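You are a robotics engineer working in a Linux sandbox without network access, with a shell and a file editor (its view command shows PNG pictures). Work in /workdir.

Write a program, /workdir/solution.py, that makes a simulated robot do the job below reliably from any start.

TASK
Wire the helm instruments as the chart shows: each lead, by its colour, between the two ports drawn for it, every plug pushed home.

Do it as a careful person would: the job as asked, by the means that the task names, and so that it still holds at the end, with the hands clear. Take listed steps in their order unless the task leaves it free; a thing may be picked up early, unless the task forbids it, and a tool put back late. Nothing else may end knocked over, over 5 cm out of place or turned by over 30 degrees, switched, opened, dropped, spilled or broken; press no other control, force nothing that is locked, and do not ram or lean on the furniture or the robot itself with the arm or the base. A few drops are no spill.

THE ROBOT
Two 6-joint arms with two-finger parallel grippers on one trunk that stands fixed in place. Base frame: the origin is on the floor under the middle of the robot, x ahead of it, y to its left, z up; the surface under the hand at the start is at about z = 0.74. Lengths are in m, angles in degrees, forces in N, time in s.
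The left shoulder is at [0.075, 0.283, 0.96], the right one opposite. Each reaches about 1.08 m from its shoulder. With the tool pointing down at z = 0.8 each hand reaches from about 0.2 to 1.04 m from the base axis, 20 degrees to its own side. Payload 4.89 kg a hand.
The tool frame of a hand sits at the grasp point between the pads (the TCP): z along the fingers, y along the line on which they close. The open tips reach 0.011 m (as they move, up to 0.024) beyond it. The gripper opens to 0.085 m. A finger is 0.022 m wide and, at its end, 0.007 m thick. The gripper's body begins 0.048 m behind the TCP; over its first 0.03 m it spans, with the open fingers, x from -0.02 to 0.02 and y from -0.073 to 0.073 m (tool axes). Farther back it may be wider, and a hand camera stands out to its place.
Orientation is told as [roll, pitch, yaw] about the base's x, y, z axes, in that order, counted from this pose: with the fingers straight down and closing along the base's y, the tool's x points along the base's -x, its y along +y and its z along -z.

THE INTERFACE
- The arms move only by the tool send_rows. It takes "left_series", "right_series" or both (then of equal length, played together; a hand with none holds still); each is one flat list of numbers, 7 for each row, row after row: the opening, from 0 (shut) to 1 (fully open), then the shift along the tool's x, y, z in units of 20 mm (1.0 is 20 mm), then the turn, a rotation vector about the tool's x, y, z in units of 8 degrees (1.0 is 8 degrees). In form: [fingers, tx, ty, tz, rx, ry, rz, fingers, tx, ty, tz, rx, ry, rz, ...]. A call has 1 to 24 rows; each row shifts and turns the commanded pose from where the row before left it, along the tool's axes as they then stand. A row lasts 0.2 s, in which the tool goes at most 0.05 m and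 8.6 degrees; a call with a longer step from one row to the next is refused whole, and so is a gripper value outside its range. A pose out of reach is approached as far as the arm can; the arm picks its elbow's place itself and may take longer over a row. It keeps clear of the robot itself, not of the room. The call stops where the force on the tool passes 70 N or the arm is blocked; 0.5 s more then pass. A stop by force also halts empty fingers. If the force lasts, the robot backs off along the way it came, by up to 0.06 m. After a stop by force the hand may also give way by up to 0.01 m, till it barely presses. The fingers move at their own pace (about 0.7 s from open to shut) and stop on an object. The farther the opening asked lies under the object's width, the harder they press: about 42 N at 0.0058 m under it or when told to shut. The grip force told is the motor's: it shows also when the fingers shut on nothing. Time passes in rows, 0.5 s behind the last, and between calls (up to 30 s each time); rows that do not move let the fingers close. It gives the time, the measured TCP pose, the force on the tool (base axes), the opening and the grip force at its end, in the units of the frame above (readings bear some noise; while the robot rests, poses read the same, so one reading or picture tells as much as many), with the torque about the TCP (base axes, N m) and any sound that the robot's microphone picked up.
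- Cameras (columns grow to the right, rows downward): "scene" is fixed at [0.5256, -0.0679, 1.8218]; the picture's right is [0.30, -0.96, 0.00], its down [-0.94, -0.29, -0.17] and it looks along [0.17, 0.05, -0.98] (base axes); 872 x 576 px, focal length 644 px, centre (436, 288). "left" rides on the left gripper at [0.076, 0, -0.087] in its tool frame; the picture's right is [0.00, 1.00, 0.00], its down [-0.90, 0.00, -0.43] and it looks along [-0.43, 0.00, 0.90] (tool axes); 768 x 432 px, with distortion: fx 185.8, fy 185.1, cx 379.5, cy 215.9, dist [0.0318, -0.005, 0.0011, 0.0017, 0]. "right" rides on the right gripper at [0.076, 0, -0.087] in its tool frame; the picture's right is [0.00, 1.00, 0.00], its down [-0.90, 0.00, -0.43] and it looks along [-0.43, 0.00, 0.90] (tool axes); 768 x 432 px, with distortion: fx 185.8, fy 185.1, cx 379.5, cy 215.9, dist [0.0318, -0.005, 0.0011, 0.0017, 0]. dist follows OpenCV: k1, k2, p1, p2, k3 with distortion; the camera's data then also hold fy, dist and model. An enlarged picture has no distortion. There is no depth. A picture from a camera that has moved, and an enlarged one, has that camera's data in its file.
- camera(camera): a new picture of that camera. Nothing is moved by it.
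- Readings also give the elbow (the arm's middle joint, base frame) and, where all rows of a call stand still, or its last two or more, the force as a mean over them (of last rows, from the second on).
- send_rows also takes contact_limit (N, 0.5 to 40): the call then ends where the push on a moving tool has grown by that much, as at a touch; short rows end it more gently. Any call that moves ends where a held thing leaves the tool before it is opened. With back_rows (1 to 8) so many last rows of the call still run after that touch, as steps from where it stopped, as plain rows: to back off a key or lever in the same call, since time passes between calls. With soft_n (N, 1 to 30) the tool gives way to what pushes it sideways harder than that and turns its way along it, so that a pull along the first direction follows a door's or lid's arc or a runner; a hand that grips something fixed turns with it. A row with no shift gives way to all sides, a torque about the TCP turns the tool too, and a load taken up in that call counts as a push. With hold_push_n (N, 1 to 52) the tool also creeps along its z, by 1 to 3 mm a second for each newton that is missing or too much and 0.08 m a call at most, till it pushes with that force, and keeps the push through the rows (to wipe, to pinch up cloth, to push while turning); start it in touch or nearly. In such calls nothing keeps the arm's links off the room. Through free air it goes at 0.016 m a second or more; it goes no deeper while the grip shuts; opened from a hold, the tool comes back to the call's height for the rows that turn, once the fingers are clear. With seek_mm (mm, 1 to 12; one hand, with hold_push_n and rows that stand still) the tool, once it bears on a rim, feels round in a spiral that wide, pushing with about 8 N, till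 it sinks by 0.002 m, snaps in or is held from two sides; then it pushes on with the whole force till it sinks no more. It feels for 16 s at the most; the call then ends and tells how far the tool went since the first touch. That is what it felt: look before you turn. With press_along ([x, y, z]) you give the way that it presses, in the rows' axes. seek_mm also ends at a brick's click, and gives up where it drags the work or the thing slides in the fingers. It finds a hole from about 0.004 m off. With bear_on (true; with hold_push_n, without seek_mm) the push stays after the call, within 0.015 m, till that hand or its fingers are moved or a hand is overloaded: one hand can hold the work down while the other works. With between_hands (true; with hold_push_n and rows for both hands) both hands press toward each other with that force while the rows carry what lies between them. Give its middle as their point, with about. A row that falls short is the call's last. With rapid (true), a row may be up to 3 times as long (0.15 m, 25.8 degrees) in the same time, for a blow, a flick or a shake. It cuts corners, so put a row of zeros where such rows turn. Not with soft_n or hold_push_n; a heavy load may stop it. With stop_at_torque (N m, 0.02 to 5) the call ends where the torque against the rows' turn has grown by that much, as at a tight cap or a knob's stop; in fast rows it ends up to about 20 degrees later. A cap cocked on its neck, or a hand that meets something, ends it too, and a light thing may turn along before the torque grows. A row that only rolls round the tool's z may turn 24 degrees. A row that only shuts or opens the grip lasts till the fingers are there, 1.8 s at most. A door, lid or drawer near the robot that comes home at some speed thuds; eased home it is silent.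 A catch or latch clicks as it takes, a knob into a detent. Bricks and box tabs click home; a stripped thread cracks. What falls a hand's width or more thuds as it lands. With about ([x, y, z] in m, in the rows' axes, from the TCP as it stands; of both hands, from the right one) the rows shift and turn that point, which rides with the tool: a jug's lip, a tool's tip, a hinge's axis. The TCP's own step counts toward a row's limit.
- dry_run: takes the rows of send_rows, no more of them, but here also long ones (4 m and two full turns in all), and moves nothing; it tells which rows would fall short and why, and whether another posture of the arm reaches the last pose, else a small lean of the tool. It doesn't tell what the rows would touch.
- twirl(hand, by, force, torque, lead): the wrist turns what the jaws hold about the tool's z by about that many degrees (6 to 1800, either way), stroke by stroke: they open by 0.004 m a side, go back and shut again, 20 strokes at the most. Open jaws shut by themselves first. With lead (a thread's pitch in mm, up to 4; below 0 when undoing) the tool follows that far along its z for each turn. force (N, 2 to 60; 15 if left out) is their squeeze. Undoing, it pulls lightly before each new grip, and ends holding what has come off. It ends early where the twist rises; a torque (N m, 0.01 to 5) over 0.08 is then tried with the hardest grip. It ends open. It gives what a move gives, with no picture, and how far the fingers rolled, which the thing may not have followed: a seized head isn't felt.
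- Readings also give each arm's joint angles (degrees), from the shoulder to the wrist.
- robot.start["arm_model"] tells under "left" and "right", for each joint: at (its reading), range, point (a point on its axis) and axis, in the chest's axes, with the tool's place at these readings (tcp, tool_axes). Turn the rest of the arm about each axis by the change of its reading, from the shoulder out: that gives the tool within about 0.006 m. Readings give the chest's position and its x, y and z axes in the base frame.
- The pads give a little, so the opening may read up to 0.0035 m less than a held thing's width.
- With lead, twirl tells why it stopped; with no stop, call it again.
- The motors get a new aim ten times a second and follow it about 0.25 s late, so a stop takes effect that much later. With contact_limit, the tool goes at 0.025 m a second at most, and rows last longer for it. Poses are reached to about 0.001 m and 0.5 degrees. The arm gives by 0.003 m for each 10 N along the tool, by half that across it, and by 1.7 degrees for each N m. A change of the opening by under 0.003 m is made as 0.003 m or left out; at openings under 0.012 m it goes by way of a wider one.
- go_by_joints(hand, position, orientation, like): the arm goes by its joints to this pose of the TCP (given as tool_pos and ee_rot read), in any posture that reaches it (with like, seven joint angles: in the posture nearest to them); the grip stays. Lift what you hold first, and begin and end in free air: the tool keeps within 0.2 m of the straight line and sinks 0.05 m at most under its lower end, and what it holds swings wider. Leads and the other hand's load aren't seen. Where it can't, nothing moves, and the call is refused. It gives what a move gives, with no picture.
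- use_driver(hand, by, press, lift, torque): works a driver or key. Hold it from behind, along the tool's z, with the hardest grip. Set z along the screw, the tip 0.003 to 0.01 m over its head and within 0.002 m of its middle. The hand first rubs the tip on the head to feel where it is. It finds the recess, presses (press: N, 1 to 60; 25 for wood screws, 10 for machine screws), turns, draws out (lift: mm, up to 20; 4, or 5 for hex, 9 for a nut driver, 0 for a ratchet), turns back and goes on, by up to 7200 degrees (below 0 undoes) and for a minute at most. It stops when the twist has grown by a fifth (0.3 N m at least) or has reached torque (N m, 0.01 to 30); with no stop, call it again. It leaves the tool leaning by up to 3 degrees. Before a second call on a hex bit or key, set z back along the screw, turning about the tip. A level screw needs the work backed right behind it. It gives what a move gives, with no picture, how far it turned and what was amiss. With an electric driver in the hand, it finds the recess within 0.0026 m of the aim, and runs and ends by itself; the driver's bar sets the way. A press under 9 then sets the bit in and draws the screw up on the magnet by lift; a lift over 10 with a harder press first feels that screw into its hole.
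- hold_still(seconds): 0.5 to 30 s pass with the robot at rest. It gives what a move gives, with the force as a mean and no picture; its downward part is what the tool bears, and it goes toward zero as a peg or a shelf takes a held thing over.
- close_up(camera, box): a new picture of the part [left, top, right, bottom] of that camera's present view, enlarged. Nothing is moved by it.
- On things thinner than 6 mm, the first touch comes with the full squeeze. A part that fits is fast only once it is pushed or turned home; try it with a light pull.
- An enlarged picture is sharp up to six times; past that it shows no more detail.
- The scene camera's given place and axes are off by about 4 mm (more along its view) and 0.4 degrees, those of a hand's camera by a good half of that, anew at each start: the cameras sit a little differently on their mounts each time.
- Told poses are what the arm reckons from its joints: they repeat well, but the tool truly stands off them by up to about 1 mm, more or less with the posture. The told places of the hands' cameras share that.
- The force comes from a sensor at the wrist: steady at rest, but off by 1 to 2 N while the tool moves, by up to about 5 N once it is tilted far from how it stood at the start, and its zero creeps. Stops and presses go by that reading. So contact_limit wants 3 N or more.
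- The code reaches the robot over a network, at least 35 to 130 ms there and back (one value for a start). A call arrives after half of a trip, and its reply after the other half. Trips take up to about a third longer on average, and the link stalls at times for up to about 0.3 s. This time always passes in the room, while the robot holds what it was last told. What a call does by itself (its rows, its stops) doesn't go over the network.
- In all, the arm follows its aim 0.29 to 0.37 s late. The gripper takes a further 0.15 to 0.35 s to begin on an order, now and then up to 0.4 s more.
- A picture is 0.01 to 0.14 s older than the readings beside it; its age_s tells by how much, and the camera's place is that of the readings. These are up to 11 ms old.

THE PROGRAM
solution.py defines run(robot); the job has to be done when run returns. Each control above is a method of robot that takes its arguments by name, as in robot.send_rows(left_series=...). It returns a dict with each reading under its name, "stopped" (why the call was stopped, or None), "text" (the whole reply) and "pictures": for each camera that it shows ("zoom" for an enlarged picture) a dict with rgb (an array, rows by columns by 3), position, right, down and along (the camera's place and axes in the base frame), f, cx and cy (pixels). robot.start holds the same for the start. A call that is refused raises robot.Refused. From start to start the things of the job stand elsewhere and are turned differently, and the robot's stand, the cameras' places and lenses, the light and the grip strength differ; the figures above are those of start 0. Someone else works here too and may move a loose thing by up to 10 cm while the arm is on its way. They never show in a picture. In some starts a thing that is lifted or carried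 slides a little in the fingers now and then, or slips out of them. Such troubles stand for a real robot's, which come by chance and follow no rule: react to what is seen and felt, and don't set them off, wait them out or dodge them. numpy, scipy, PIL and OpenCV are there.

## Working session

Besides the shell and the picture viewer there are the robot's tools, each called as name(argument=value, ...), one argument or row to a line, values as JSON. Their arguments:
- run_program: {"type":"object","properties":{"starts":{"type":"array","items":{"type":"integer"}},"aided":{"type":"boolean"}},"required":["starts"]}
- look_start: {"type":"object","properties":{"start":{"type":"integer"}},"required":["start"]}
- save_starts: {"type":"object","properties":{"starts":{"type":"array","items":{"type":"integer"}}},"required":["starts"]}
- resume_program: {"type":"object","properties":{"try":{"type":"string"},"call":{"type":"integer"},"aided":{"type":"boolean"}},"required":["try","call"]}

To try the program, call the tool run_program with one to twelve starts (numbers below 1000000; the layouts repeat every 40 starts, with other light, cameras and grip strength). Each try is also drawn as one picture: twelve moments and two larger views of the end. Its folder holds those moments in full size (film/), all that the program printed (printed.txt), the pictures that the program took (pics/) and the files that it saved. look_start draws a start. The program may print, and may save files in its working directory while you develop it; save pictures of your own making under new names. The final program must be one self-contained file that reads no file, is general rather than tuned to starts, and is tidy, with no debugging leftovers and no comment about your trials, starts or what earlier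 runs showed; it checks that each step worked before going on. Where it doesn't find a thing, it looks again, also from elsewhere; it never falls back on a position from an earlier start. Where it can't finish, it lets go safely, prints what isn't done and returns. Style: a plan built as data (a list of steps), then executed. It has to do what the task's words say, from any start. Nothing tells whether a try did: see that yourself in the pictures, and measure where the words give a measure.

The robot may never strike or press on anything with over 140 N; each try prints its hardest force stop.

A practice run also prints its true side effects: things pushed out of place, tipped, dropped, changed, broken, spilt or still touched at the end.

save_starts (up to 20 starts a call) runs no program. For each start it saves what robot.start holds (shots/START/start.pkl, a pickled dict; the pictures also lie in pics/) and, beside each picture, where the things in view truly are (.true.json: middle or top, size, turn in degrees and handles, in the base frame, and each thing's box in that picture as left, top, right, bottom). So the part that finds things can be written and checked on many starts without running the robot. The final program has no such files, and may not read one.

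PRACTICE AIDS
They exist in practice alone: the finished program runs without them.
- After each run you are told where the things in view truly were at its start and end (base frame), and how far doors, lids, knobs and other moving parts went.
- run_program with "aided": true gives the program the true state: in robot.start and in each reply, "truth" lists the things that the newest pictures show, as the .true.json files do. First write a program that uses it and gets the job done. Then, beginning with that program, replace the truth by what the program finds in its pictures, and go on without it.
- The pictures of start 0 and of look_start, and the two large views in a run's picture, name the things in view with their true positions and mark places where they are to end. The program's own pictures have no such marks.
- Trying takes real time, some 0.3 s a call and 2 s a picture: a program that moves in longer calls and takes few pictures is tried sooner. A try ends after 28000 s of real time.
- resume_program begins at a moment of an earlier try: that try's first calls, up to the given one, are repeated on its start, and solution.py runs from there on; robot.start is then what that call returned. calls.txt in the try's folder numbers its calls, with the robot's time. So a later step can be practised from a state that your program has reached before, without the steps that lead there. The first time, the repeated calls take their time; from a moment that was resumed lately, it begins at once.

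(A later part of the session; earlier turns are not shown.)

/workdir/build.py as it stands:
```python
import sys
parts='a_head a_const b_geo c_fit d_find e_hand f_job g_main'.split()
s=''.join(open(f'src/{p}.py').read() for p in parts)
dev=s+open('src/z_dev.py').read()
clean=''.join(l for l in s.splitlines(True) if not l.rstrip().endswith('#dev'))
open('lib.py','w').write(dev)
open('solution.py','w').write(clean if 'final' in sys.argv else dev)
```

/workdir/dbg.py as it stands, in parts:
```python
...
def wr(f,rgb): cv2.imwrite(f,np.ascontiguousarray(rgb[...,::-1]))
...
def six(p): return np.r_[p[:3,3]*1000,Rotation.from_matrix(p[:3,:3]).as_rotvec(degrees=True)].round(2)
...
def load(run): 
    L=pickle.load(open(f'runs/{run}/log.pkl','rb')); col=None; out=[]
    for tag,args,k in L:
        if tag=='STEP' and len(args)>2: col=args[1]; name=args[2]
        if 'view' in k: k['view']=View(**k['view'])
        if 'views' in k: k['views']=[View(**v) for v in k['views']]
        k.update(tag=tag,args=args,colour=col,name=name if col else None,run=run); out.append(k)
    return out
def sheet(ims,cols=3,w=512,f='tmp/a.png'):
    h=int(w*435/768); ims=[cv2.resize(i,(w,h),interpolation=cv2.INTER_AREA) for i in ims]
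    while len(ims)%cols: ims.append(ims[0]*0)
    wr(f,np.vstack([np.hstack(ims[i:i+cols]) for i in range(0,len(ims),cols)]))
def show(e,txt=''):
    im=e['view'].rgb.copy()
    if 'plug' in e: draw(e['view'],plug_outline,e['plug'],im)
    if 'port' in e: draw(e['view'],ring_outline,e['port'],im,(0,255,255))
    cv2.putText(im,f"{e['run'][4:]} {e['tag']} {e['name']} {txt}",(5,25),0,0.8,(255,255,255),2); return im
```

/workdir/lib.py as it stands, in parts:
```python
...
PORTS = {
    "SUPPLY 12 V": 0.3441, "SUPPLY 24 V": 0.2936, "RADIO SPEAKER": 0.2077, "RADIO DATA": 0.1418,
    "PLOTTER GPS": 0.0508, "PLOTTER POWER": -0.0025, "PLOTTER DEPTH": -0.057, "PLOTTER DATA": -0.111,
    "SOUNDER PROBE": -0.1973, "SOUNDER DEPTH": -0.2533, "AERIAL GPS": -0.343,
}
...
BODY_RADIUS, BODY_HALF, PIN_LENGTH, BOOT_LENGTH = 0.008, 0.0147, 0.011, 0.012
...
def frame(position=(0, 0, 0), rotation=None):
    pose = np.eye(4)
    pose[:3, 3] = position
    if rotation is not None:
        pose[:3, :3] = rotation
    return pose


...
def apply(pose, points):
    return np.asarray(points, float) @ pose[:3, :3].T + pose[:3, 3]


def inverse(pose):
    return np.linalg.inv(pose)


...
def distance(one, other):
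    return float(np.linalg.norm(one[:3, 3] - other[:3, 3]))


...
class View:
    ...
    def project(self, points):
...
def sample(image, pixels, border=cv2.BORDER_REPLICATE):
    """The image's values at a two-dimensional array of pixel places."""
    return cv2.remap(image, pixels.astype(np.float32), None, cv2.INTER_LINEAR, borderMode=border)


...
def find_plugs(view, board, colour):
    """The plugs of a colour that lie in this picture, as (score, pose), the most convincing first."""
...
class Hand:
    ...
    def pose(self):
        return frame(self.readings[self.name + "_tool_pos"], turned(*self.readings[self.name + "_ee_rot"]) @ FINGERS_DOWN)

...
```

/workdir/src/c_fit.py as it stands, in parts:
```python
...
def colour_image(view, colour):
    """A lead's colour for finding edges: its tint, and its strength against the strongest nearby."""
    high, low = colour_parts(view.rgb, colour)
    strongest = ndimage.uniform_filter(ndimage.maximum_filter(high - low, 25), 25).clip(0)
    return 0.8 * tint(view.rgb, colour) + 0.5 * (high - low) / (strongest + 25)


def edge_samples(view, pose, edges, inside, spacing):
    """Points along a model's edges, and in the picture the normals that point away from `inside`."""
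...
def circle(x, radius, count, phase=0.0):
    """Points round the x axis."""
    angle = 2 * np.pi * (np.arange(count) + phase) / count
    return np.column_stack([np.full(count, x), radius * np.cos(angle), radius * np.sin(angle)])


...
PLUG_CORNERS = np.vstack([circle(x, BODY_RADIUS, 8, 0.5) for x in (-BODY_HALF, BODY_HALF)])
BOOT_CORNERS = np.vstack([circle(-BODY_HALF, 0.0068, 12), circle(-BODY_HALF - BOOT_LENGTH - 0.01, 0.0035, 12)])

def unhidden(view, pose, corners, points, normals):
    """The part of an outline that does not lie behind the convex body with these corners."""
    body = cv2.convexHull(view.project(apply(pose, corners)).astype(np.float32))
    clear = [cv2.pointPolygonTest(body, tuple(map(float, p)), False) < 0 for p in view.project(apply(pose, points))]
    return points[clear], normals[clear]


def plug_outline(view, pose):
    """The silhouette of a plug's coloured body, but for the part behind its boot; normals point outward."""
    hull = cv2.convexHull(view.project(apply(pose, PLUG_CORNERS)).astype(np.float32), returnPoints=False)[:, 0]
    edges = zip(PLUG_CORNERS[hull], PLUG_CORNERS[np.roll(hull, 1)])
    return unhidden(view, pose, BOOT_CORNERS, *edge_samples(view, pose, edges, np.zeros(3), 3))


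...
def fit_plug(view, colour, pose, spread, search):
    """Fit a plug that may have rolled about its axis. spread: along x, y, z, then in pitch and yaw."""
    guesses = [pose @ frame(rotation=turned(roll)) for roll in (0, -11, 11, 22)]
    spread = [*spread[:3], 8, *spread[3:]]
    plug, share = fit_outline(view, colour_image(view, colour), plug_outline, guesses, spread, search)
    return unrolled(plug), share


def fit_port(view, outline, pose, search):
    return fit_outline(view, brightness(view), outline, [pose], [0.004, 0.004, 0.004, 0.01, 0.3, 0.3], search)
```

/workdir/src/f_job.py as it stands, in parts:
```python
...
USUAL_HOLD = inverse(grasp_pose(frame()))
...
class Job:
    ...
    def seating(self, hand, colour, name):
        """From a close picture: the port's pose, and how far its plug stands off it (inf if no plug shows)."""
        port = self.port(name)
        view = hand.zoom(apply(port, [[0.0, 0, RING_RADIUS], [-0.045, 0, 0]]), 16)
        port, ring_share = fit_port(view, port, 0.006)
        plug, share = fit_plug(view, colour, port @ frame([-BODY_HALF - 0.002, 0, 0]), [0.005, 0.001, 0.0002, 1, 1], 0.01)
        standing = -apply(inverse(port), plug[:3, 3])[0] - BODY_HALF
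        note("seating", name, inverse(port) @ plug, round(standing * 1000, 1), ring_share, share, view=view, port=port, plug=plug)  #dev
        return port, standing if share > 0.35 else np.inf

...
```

```bash
cd /workdir && awk '/STEP connect yellow AERIAL GPS 0/,/STEP connect red PLOTTER/' runs/009_start1/trace.txt | cut -c1-170 | sed -n '8,200p'; cat > tmp/v.py <<'E'
import sys; sys.path.insert(0,'.')
from dbg import *
L=load('009_start1')
es=[e for e in L if e['name']=='AERIAL GPS' and e['tag'] in('hover','hold','seating')]
ims=[show(e) for e in es]
L=load('009_start10')
es=[e for e in L if e['name']=='AERIAL GPS' and e['tag'] in('seating',)]
ims+=[show(e) for e in es]
sheet(ims,2,768)
E
python3 tmp/v.py
```

```text
    t420.1 r n25 {'contact_limit': 8} [0.712, -0.2082, 0.825] [0.0, -20.1, -89.6] F[-0.4, 0.9, 0.3] g0.0274 0.0  
    t421.0 r n25 {'contact_limit': 8} [0.712, -0.2083, 0.8252] [0.0, -20.1, -89.6] F[-0.5, 1.0, 0.0] g0.0274 0.0  
hover 1 [-0.6, 2.6, -0.3, -0.0, 1.7, 0.2] [714.2, -218.0, 761.1, 1.4, 1.4, -89.2] 0.973
    t422.8 r n2  [0.7139, -0.2083, 0.8016] [0.0, -20.1, -89.1] F[-0.4, 1.3, 0.1] g0.0274 0.0  
    t427.1 r n18 {'contact_limit': 4} [0.7139, -0.2086, 0.7781] [0.0, -20.1, -89.1] F[0.0, 0.9, 0.8] g0.0274 0.0 stopped in row 18 (right hand): the force on the tool cha
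    t428.0 r n1  [0.7138, -0.2085, 0.7789] [0.0, -20.1, -89.1] F[-0.3, 1.0, 0.2] g0.0274 0.1  
touch -1.2
    t429.3 r n1  [0.7138, -0.2085, 0.7793] [0.5, -19.9, -89.3] F[0.2, 0.8, 0.8] g0.0155 34.8  
    t433.2 r n16 {'contact_limit': 12} [0.7135, -0.2087, 0.8537] [0.5, -19.9, -89.3] F[0.1, 0.6, -0.8] g0.0155 34.9  
    t438.9 r n28 {'contact_limit': 12} [0.7815, -0.3037, 0.8568] [0.2, -19.7, -9.5] F[0.3, 0.5, -0.3] g0.0155 34.9  
    t440.4 r n28 {'contact_limit': 12} [0.7904, -0.3156, 0.8571] [0.0, -19.7, 0.4] F[0.3, 0.7, 0.3] g0.0155 35.1  
    t444.1 l n15  [0.7321, -0.057, 0.9438] [0.2, 0.2, 0.6] F[-0.6, -0.3, -0.3] g0.0 28.7  
board [894.5, 29.6, 796.6, 0.0, 0.0, 0.4] [0.906, 0.946, 0.949, 0.596, 0.663, 0.814, 0.0, 0.222, 0.924, 0.61, 0.885]
steady [-115.5, -89.5, -21.2, 0.0, -180.0, -0.0]
    t447.2 l n3  [0.7805, -0.0603, 0.876] [-0.2, 0.0, 0.1] F[0.1, -0.5, 0.4] g0.0 28.5  
    t451.5 l n18 {'contact_limit': 8} [0.781, -0.0605, 0.7902] [0.0, -0.4, 0.6] F[0.0, 0.1, 1.2] g0.0 28.2  
    t454.2 l n13 {'contact_limit': 4} [0.781, -0.0605, 0.7759] [0.0, -0.4, 0.6] F[-0.1, -1.0, 1.2] g0.0 24.5 stopped in row 10 (left hand): the force on the tool changed 
    t456.1 l n6 {'hold_push_n': 35.0, 'bear_on': True} [0.7811, -0.0605, 0.7758] [0.0, -0.1, 0.6] F[-8.5, 4.5, 34.9] g0.0 25.3  
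    t460.4 r n13 {'contact_limit': 12} [0.8281, -0.3143, 0.8145] [0.0, -19.8, 0.5] F[0.1, 0.4, 0.3] g0.0155 34.3  
sight [-0.6, 2.2, 0.8, 0.0, 0.0, 0.0] 0.864
    t461.8 r n2 {'contact_limit': 12} [0.8263, -0.3116, 0.8163] [0.3, -20.3, 0.4] F[0.5, -0.1, 0.2] g0.0155 34.8  
sight [0.3, 0.0, -0.2, 0.0, -0.0, -0.0] 0.961
hold [3.1, -0.4, -0.1, -0.3, 2.7, 0.3] 0.514
    t464.7 r n7 {'contact_limit': 12} [0.8527, -0.3116, 0.8158] [-0.2, -22.6, 0.0] F[0.0, 0.2, 0.4] g0.0155 34.5  
aimed [-29.8, -0.6, 0.0, -0.5, 0.1, -0.1] [0.0, 0.2, 0.4]
    t468.0 r n14 {'contact_limit': 11} [0.8608, -0.3111, 0.8154] [-0.2, -22.5, 0.0] F[-2.4, 0.7, 0.6] g0.0155 34.9 stopped in row 14 (right hand): the force on the tool c
entered 3.9 [-21.8, -0.2, -0.4, -0.5, 0.2, -0.1] [-2.4, 0.5, 0.2]
    t469.1 r n2  [0.8609, -0.311, 0.8155] [-0.2, -22.3, 0.0] F[-4.6, -0.1, -0.1] g0.0155 35.1  
push 4.0 [-4.6, -0.3, -0.5] False
    t470.2 r n2  [0.861, -0.311, 0.8155] [-0.2, -22.0, 0.0] F[-11.7, -0.6, 0.8] g0.0155 34.9  
push 4.0 [-11.7, -0.8, 0.4] False
    t471.4 r n2  [0.8635, -0.3112, 0.8137] [-0.2, -21.7, -0.1] F[-11.7, -1.1, -3.2] g0.0155 35.2  
push 6.4 [-11.7, -1.3, -3.6] False
    t472.5 r n2  [0.8657, -0.3112, 0.8134] [-0.2, -21.7, -0.1] F[-9.5, -0.5, -3.5] g0.0155 34.7  
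push 8.6 [-9.5, -0.7, -3.9] False
    t473.6 r n2  [0.8666, -0.3113, 0.8137] [-0.2, -21.7, 0.0] F[-14.5, 0.2, -1.2] g0.0155 35.0  
push 9.5 [-14.5, 0.0, -1.6] False
    t474.7 r n2  [0.8671, -0.3113, 0.8138] [-0.2, -21.5, -0.1] F[-19.0, -1.1, -0.3] g0.0155 34.7  
push 9.9 [-19.0, -1.3, -0.7] False
    t475.9 r n2  [0.8675, -0.3112, 0.8141] [-0.2, -21.2, 0.0] F[-22.6, -0.4, 0.6] g0.0155 34.9  
push 10.2 [-22.6, -0.6, 0.2] False
    t477.0 r n2  [0.8683, -0.3113, 0.8141] [-0.3, -20.8, 0.0] F[-30.3, -0.9, 1.3] g0.0155 35.4  
push 10.9 [-30.3, -1.1, 0.9] False
    t478.1 r n2  [0.8695, -0.3111, 0.8146] [-0.3, -20.7, -0.1] F[-30.5, -1.3, 2.0] g0.0155 34.8  
push 12.0 [-30.5, -1.5, 1.6] False
    t479.2 r n2  [0.8707, -0.3111, 0.8148] [-0.2, -20.6, 0.0] F[-32.9, -0.7, 4.0] g0.0155 35.3  
push 13.2 [-32.9, -0.9, 3.6] False
    t480.3 r n2  [0.8726, -0.3113, 0.815] [-0.3, -20.6, 0.0] F[-33.1, -1.2, 4.6] g0.0155 34.5  ['heard: snap']
push 15.1 [-33.1, -1.4, 4.2] False
    t481.4 r n2  [0.8739, -0.3112, 0.8155] [-0.3, -20.6, 0.0] F[-36.0, -1.2, 6.3] g0.0155 34.6  
push 16.4 [-36.0, -1.4, 5.9] True
    t482.6 r n2  [0.8755, -0.3113, 0.8155] [-0.3, -20.6, 0.1] F[-37.8, -2.4, 6.2] g0.0155 34.4  
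push 18.0 [-37.8, -2.6, 5.8] True
    t483.7 r n2  [0.8804, -0.3115, 0.8158] [-0.3, -20.9, 0.2] F[-28.3, -1.9, 4.6] g0.0155 34.6  
push 23.0 [-28.3, -2.1, 4.2] True
    t484.8 r n2  [0.8801, -0.3115, 0.8155] [-0.2, -21.6, 0.1] F[-14.2, -0.9, 1.5] g0.0155 35.0  
    t487.0 r n1  [0.8806, -0.3116, 0.8154] [-0.3, -21.6, 0.1] F[0.1, 0.2, 0.8] g0.0266 0.1  
    t488.7 r n5  [0.8628, -0.311, 0.8658] [0.2, -22.6, -0.1] F[0.4, 0.2, 0.3] g0.0266 0.0  
seating AERIAL GPS [-15.4, 0.1, -0.0, -0.0, -0.1, -0.4] 0.7 0.495 0.894
    t491.0 l n5  [0.7829, -0.0615, 0.924] [0.0, -0.4, 0.6] F[0.0, -0.7, -0.7] g0.0 28.3  
    t493.2 r n3  [0.8631, -0.3111, 0.9458] [0.2, -22.5, -0.1] F[0.2, 0.3, 0.1] g0.0266 0.0  
STEP connect red PLOTTER POWER 0
```

View /workdir/tmp/a.png

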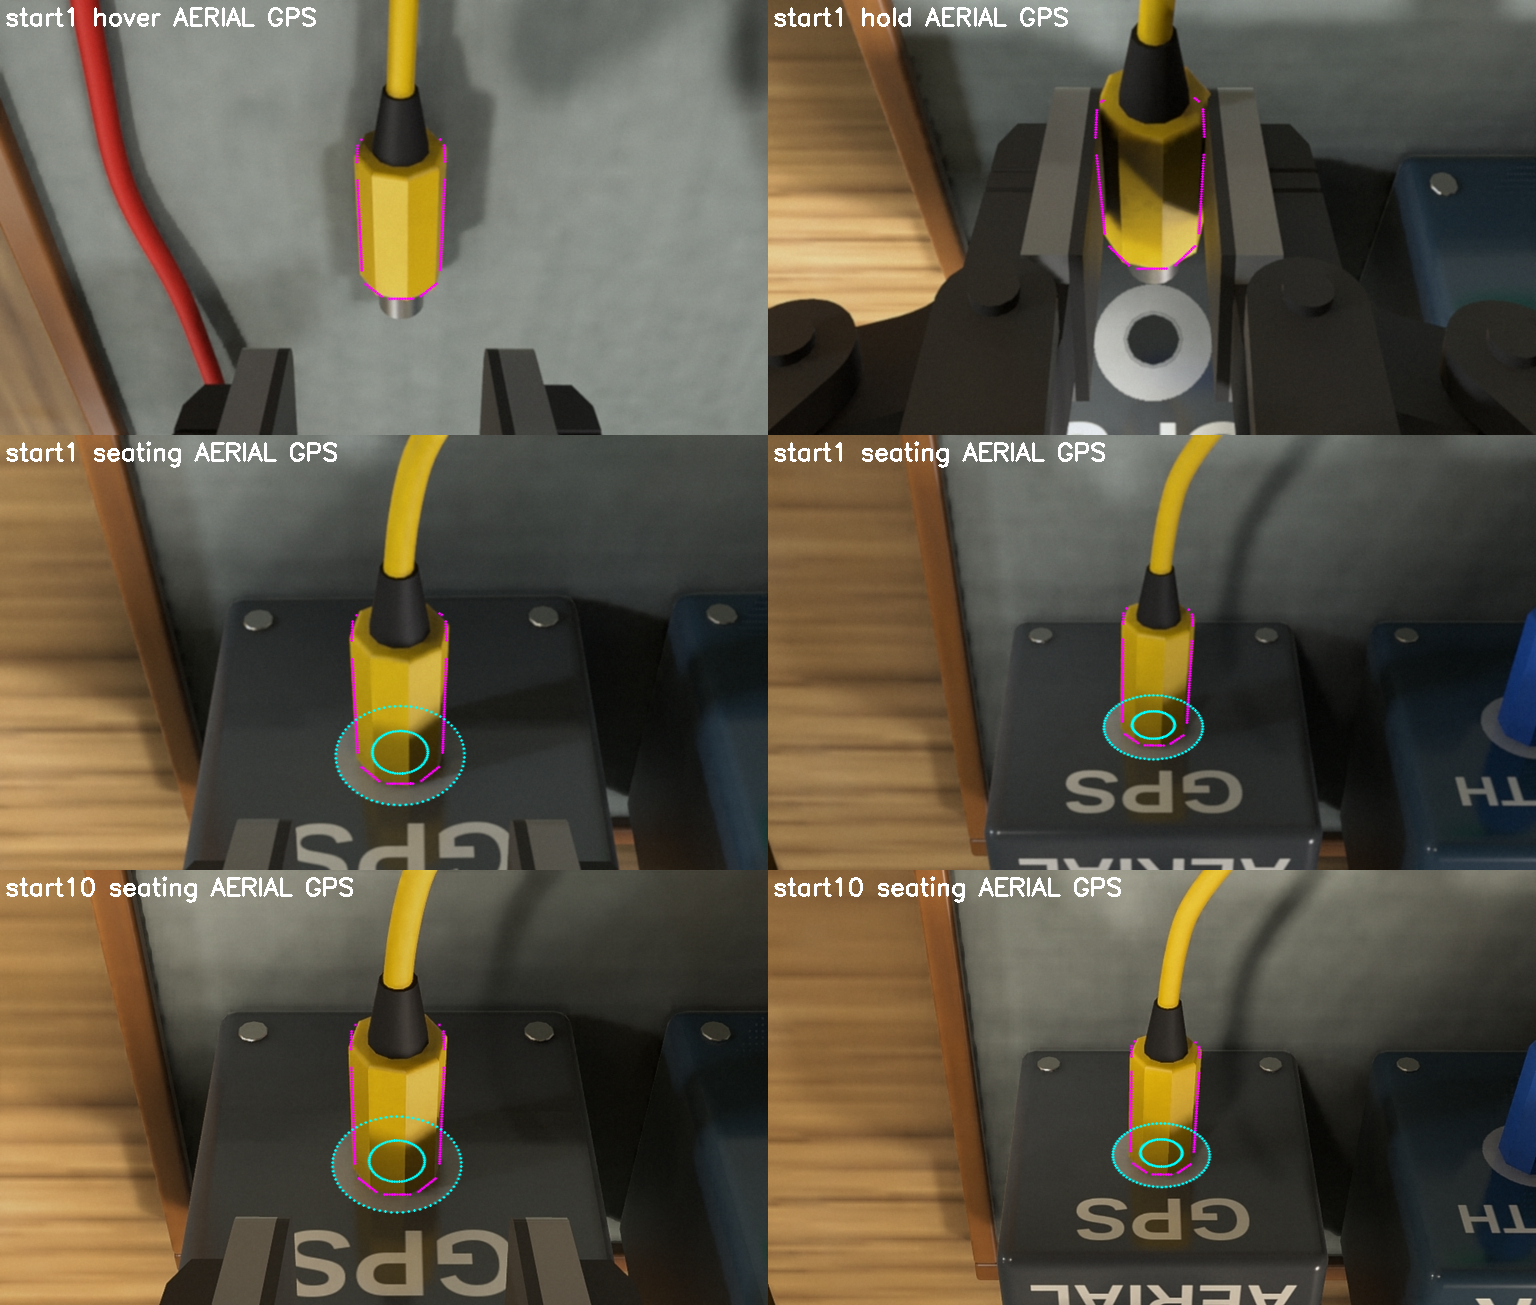

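```bash
cd /workdir && cat > tmp/v.py <<'E'
import sys; sys.path.insert(0,'.')
from dbg import *
import glob
P=lambda *a: sys.stdout.write(' '.join(map(str,a))+'\n')
es=[]
for d in sorted(glob.glob('runs/009*'))[:6]:
    es+=[e for e in load(d[5:]) if e['tag'] in('seating','hover','hold')]
xs=np.arange(-0.019,-0.012,0.0001); rs=np.arange(0.004,0.0065,0.00005)
ang=np.radians(np.arange(-20,201,10))
for tag in('seating','hover','hold'):
    tot=0;n=0
    for e in es:
        if e['tag']!=tag: continue
        v=e['view']; im=ndimage.gaussian_filter(colour_image(v,e['colour']),1.0)
        def ring(dr):
            pts=np.stack(np.broadcast_arrays(xs[:,None,None],(rs[None,:,None]+dr)*np.cos(ang),(rs[None,:,None]+dr)*np.sin(ang)),-1)
            px=v.project(apply(e['plug'],pts)); return sample(im,px.reshape(len(xs),-1,2)).reshape(px.shape[:-1]).mean(-1)
        m=ring(0.0002)-ring(-0.0002); tot=tot+m; n+=1
    i,j=np.unravel_index(tot.argmax(),tot.shape); P(tag,n,xs[i],rs[j],tot.max()/n)
e=[e for e in es if e['tag']=='seating'][4]; e2=[e for e in es if e['tag']=='hold'][2]
out=[]
for e in (e,e2):
    v=e['view']; c=v.project(apply(e['plug'],[-0.0147,0,0])); x0,y0=max(0,int(c[0])-90),max(0,int(c[1])-100)
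    big=cv2.resize(v.rgb[y0:y0+180,x0:x0+180],None,fx=4,fy=4,interpolation=cv2.INTER_CUBIC)
    for pts,col in((circle(xs[i],rs[j],36),(255,0,255)),(PLUG_CORNERS,(0,255,255)),(circle(-0.0147-0.012,0.003,24),(255,255,255))):
        for q in v.project(apply(e['plug'],pts)): cv2.circle(big,(int((q[0]-x0+.375)*64),int((q[1]-y0+.375)*64)),30,col,-1,cv2.LINE_AA,4)
    out.append(big)
wr('tmp/a.png',np.hstack(out))
E
python3 tmp/v.py
```

```text
seating 96 -0.015200000000000023 0.004799999999999995 0.24847652
hover 48 -0.01570000000000002 0.004849999999999995 0.2691406
hold 49 -0.015400000000000021 0.004849999999999995 0.354653
```

View /workdir/tmp/a.png

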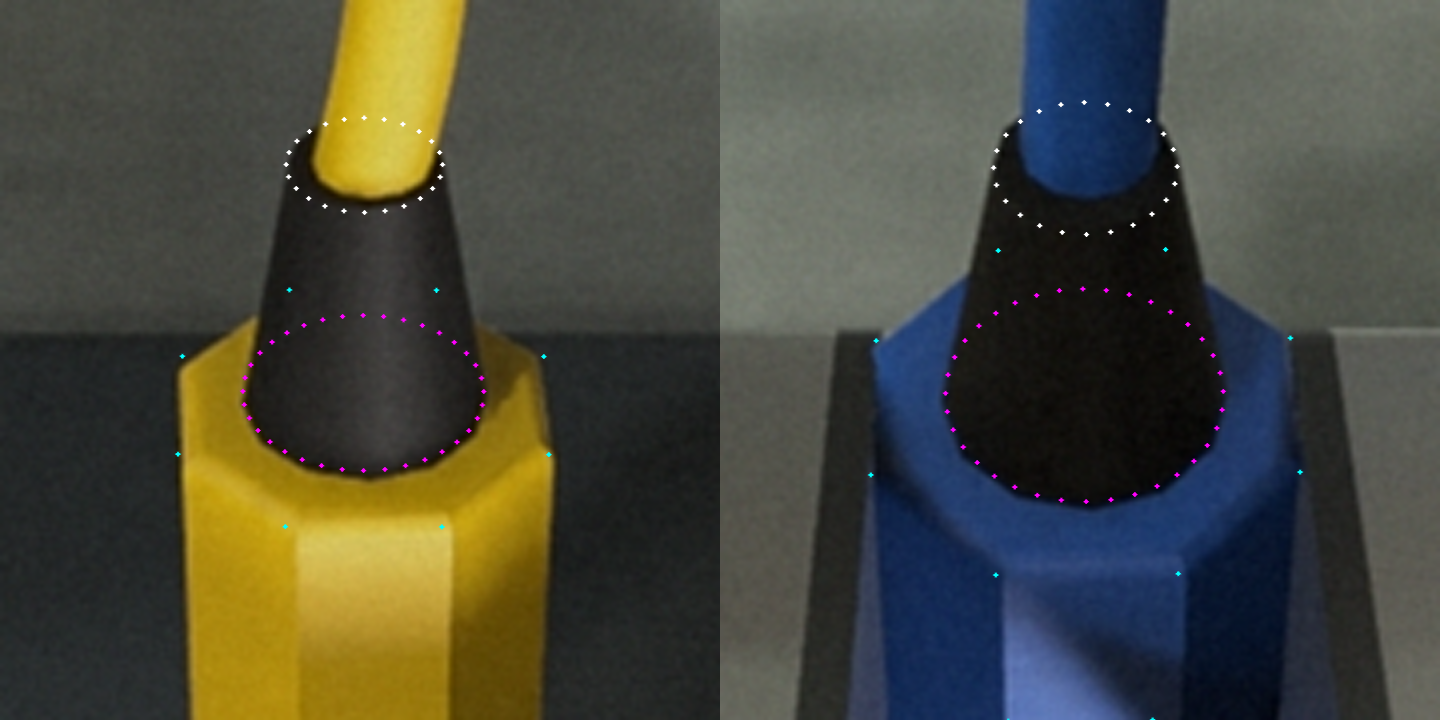

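```bash
cd /workdir && python3 - <<'E'
def sub(f,a,b):
    s=open(f).read(); assert s.count(a)==1,(f,a,s.count(a)); open(f,'w').write(s.replace(a,b))
sub('src/c_fit.py','''    """The silhouette of a plug's coloured body, but for the part behind its boot; normals point outward."""
    hull = cv2.convexHull(view.project(apply(pose, PLUG_CORNERS)).astype(np.float32), returnPoints=False)[:, 0]
    edges = zip(PLUG_CORNERS[hull], PLUG_CORNERS[np.roll(hull, 1)])
    return unhidden(view, pose, BOOT_CORNERS, *edge_samples(view, pose, edges, np.zeros(3), 3))
''','''    """A plug's coloured body: its silhouette, and its edge against the dark boot. Normals point out of the colour."""
    hull = cv2.convexHull(view.project(apply(pose, PLUG_CORNERS)).astype(np.float32), returnPoints=False)[:, 0]
    edges = zip(PLUG_CORNERS[hull], PLUG_CORNERS[np.roll(hull, 1)])
    points, normals = unhidden(view, pose, BOOT_CORNERS, *edge_samples(view, pose, edges, np.zeros(3), 3))
    eye = apply(inverse(pose), view.pose[:3, 3]) - BOOT_BASE.mean(0)
    edges = [(a, b) for a, b in zip(BOOT_BASE, np.roll(BOOT_BASE, 1, 0)) if eye[0] < -0.02 and (a + b)[1:] @ eye[1:] > 0]
    rim, outward = edge_samples(view, pose, edges, BOOT_BASE.mean(0), 2)
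    return np.vstack([points, rim]), np.vstack([normals, -outward])
''')
sub('src/c_fit.py','''BOOT_CORNERS =''','''BOOT_BASE = circle(-0.0151, 0.005, 12)
BOOT_CORNERS =''')
sub('src/f_job.py','''        port, ring_share = fit_port(view, port, 0.006)
''','''        port, ring_share = fit_port(view, filled_ring_outline, port, 0.006)
''')
E
python3 build.py; cat > tmp/v.py <<'E'
import sys; sys.path.insert(0,'.')
from dbg import *
import glob
from multiprocessing import Pool
def f(d):
    out=[]; L=load(d[5:]); board=None
    for i,e in enumerate(L):
        if e['tag']=='board': board=e['args'][0]
        if e['tag']=='STEP': act=e['args'][0]
        v=e.get('view'); col=e['colour']
        if e['tag']=='seating':
            prior=board@frame([0,PORTS[e['name']],0])
            port,rs=fit_port(v,filled_ring_outline,prior,0.006)
            plug,sh=fit_plug(v,col,port@frame([-BODY_HALF-0.002,0,0]),[0.005,0.001,0.0002,1,1],0.01)
            s=six(inverse(port)@plug)
            out.append((d[5:],act,e['name'],i,e['args'][2],round(-s[0]-14.7,1),round(sh,2),s[1],s[2],s[4]))
        if e['tag']=='hold':
            plug,sh=fit_plug(v,col,e['tool']@e['prior'],[0.003,0.0005,0.0005,3,0.3],0.008)
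            s=six(inverse(USUAL_HOLD)@inverse(e['tool'])@plug); o=six(e['args'][0])
            out.append((d[5:],'hold',e['name'],i,*o[[0,1,2,4]],round(e['args'][1],2),*s[[0,1,2,4,5]],round(sh,2)))
        if e['tag']=='hover':
            prior=e['plug']@inverse(e['args'][1])
            near=[p for _,p in find_plugs(v,board,col) if distance(p,prior)<0.03]
            plug,sh=fit_plug(v,col,near[0],[0.008,0.008,0.003,2,8],0.012)
            out.append((d[5:],'hover',e['name'],i,*six(inverse(e['plug'])@plug)[[0,1,2,4,5]],round(sh,2),plug[2,3]*1000,e['plug'][2,3]*1000))
    return out
with Pool(4) as p: R=sum(p.map(f,glob.glob('runs/009*')),[])
pickle.dump(R,open('tmp/R.pkl','wb'))
for act in('connect','check','hold','hover'):
    A=np.array([r[4:] for r in R if r[1]==act],float)
    sys.stdout.write(act+'\n'+str(np.percentile(A,[0,5,50,95,100],axis=0).round(2))+'\n')
for r in R:
    if r[1]=='hold' and (abs(r[7])>1.5 or abs(r[12])>1.5): sys.stdout.write(' '.join(map(str,r))+'\n')
E
time python3 tmp/v.py
```

```text
connect
[[-0.3  -0.6   0.86 -0.23 -0.06 -1.06]
 [-0.2  -0.2   0.9  -0.16 -0.04 -0.15]
 [-0.1   0.    0.94 -0.01  0.    0.29]
 [ 0.1   0.2   0.97  0.11  0.06  0.82]
 [ 1.4   1.1   0.98  0.17  0.08  1.57]]
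check
[[ 0.    0.1   0.86 -0.6  -0.1  -1.21]
 [ 0.    0.1   0.9  -0.42 -0.06 -1.01]
 [ 0.3   0.4   0.95 -0.05  0.02 -0.52]
 [ 0.5   0.73  0.97  0.42  0.16  0.11]
 [ 0.7   1.    0.98  0.63  0.25  0.49]]
hold
[[-1.43 -0.38 -0.32 -2.25  0.51 -1.56 -0.07 -0.53 -5.21 -0.52  0.59]
 [-0.66 -0.06 -0.23 -1.32  0.54 -0.66 -0.05 -0.32 -1.8  -0.24  0.64]
 [ 0.92  0.02  0.11 -0.61  0.73  0.88  0.01 -0.02 -1.16  0.06  0.78]
 [ 1.68  0.1   0.39  0.81  0.82  1.7   0.08  0.3  -0.24  0.27  0.85]
 [ 3.11  0.12  0.71  3.36  0.87  2.03  0.11  0.52  4.11  0.32  0.89]]
hover
[[ -0.59  -0.14  -1.12  -2.73  -0.28   0.92 758.45 759.39]
 [ -0.25  -0.11  -0.87  -2.23  -0.19   0.94 759.31 759.89]
 [  0.25   0.    -0.42  -1.44   0.01   0.96 760.39 760.86]
 [  0.69   0.1    0.11  -0.16   0.24   0.98 761.56 761.72]
 [  0.87   0.14   0.33   0.92   0.34   0.98 762.08 762.26]]
009_start13 hold RADIO DATA 29 0.82 -0.01 0.17 -1.26 0.74 0.74 -0.04 0.09 -1.75 0.32 0.8
009_start13 hold PLOTTER DEPTH 45 0.81 0.01 0.27 -0.94 0.76 0.85 -0.01 0.11 -1.6 0.19 0.8
009_start13 hold PLOTTER POWER 120 1.77 0.0 -0.16 -1.47 0.74 1.86 0.01 -0.27 -1.81 -0.17 0.8
009_start13 hold SUPPLY 12 V 138 -0.3 -0.06 0.29 -0.85 0.7 -0.27 -0.05 0.13 -1.55 0.23 0.76
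009_start3 hold PLOTTER GPS 85 -0.97 0.06 -0.08 0.68 0.66 -1.56 0.09 -0.27 -1.8 0.12 0.67
009_start3 hold PLOTTER GPS 89 -0.88 0.04 -0.14 0.81 0.67 -1.52 0.08 -0.32 -1.74 0.21 0.66
009_start3 hold PLOTTER GPS 93 -0.79 0.03 -0.17 0.54 0.65 -1.47 0.08 -0.32 -1.96 0.09 0.65
009_start3 hold PLOTTER GPS 105 1.6 0.1 -0.07 3.36 0.66 1.32 0.01 0.24 4.11 -0.04 0.77
009_start3 hold SUPPLY 12 V 158 1.45 0.1 -0.32 -0.72 0.7 1.54 0.09 -0.53 -1.53 -0.05 0.78
009_start1 hold PLOTTER DEPTH 48 1.19 0.07 -0.1 -1.13 0.81 1.11 0.06 -0.17 -1.67 0.12 0.85
009_start1 hold SOUNDER DEPTH 68 -0.38 0.05 0.39 -2.25 0.76 -0.32 0.02 0.13 -3.5 -0.07 0.79
009_start1 hold PLOTTER GPS 83 1.13 0.08 0.22 -0.9 0.7 1.25 0.07 0.03 -1.54 0.01 0.76
009_start1 hold AERIAL GPS 104 3.11 -0.38 -0.06 2.67 0.51 -0.04 0.08 0.06 -5.21 -0.42 0.59
009_start16 hold PLOTTER DATA 11 1.89 0.01 0.04 -1.27 0.79 1.96 -0.01 -0.1 -1.7 0.03 0.83
009_start16 hold PLOTTER POWER 114 1.99 0.02 -0.23 -1.45 0.83 2.03 0.02 -0.31 -1.75 -0.08 0.87
009_start11 hold PLOTTER DEPTH 46 1.31 0.07 0.28 -0.73 0.74 1.46 0.03 0.01 -1.61 0.23 0.78
009_start11 hold PLOTTER GPS 84 0.93 0.08 0.39 -1.35 0.67 1.13 0.06 0.24 -1.6 0.14 0.73
009_start11 hold SUPPLY 12 V 137 0.05 0.01 0.47 -1.32 0.7 0.08 0.02 0.33 -1.9 0.12 0.75
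009_start4 hold PLOTTER DATA 11 0.08 -0.0 0.23 -0.71 0.72 0.1 -0.02 0.05 -1.57 0.1 0.79
009_start4 hold PLOTTER POWER 119 1.2 0.05 0.29 -1.01 0.71 1.23 0.04 0.16 -1.59 -0.05 0.77
009_start10 hold PLOTTER POWER 124 0.98 0.09 -0.17 -1.44 0.67 1.14 0.07 -0.29 -1.69 -0.11 0.75
009_start14 hold PLOTTER DATA 11 -0.3 0.03 0.37 -0.63 0.71 -0.18 0.01 0.18 -1.57 -0.15 0.75
009_start14 hold RADIO DATA 27 0.69 -0.03 0.27 -0.98 0.81 0.61 -0.03 0.22 -1.55 0.09 0.85
009_start14 hold SOUNDER DEPTH 62 0.53 0.05 0.1 -1.0 0.68 0.49 0.03 0.02 -1.53 -0.16 0.75
009_start14 hold PLOTTER POWER 124 0.3 0.12 0.05 -1.06 0.69 0.42 0.11 -0.11 -1.62 0.03 0.75
009_start12 hold SUPPLY 12 V 136 1.22 -0.0 0.38 -1.04 0.75 1.36 -0.03 0.17 -1.74 0.16 0.81
real	1m34.382s
user	2m56.754s
sys	0m7.468s
```

```bash
cd /workdir && cat > tmp/v.py <<'E'
import sys; sys.path.insert(0,'.')
from dbg import *
ims=[]
for r,i in (('009_start1',104),('009_start3',85),('009_start3',105),('009_start1',68)):
    e=load(r)[i]; v=e['view']
    plug,sh=fit_plug(v,e['colour'],e['tool']@e['prior'],[0.003,0.0005,0.0005,3,0.3],0.008)
    im=v.rgb.copy(); c=v.project(plug[:3,3]); x0,y0=int(c[0])-110,max(0,int(c[1])-170)
    big=cv2.resize(im[y0:y0+330,x0:x0+220],None,fx=2,fy=2,interpolation=cv2.INTER_CUBIC)
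    for pts,col in((plug_outline(v,plug)[0],(255,0,255)),(circle(0.0257,0.0045,24),(0,255,255)),(circle(-0.0271,0.003,24),(255,255,255))):
        for q in v.project(apply(plug,pts)): cv2.circle(big,(int((q[0]-x0+.25)*32),int((q[1]-y0+.25)*32)),20,col,-1,cv2.LINE_AA,4)
    ims.append(big)
wr('tmp/a.png',np.hstack(ims))
E
python3 tmp/v.py
```

```text
(no output)
```

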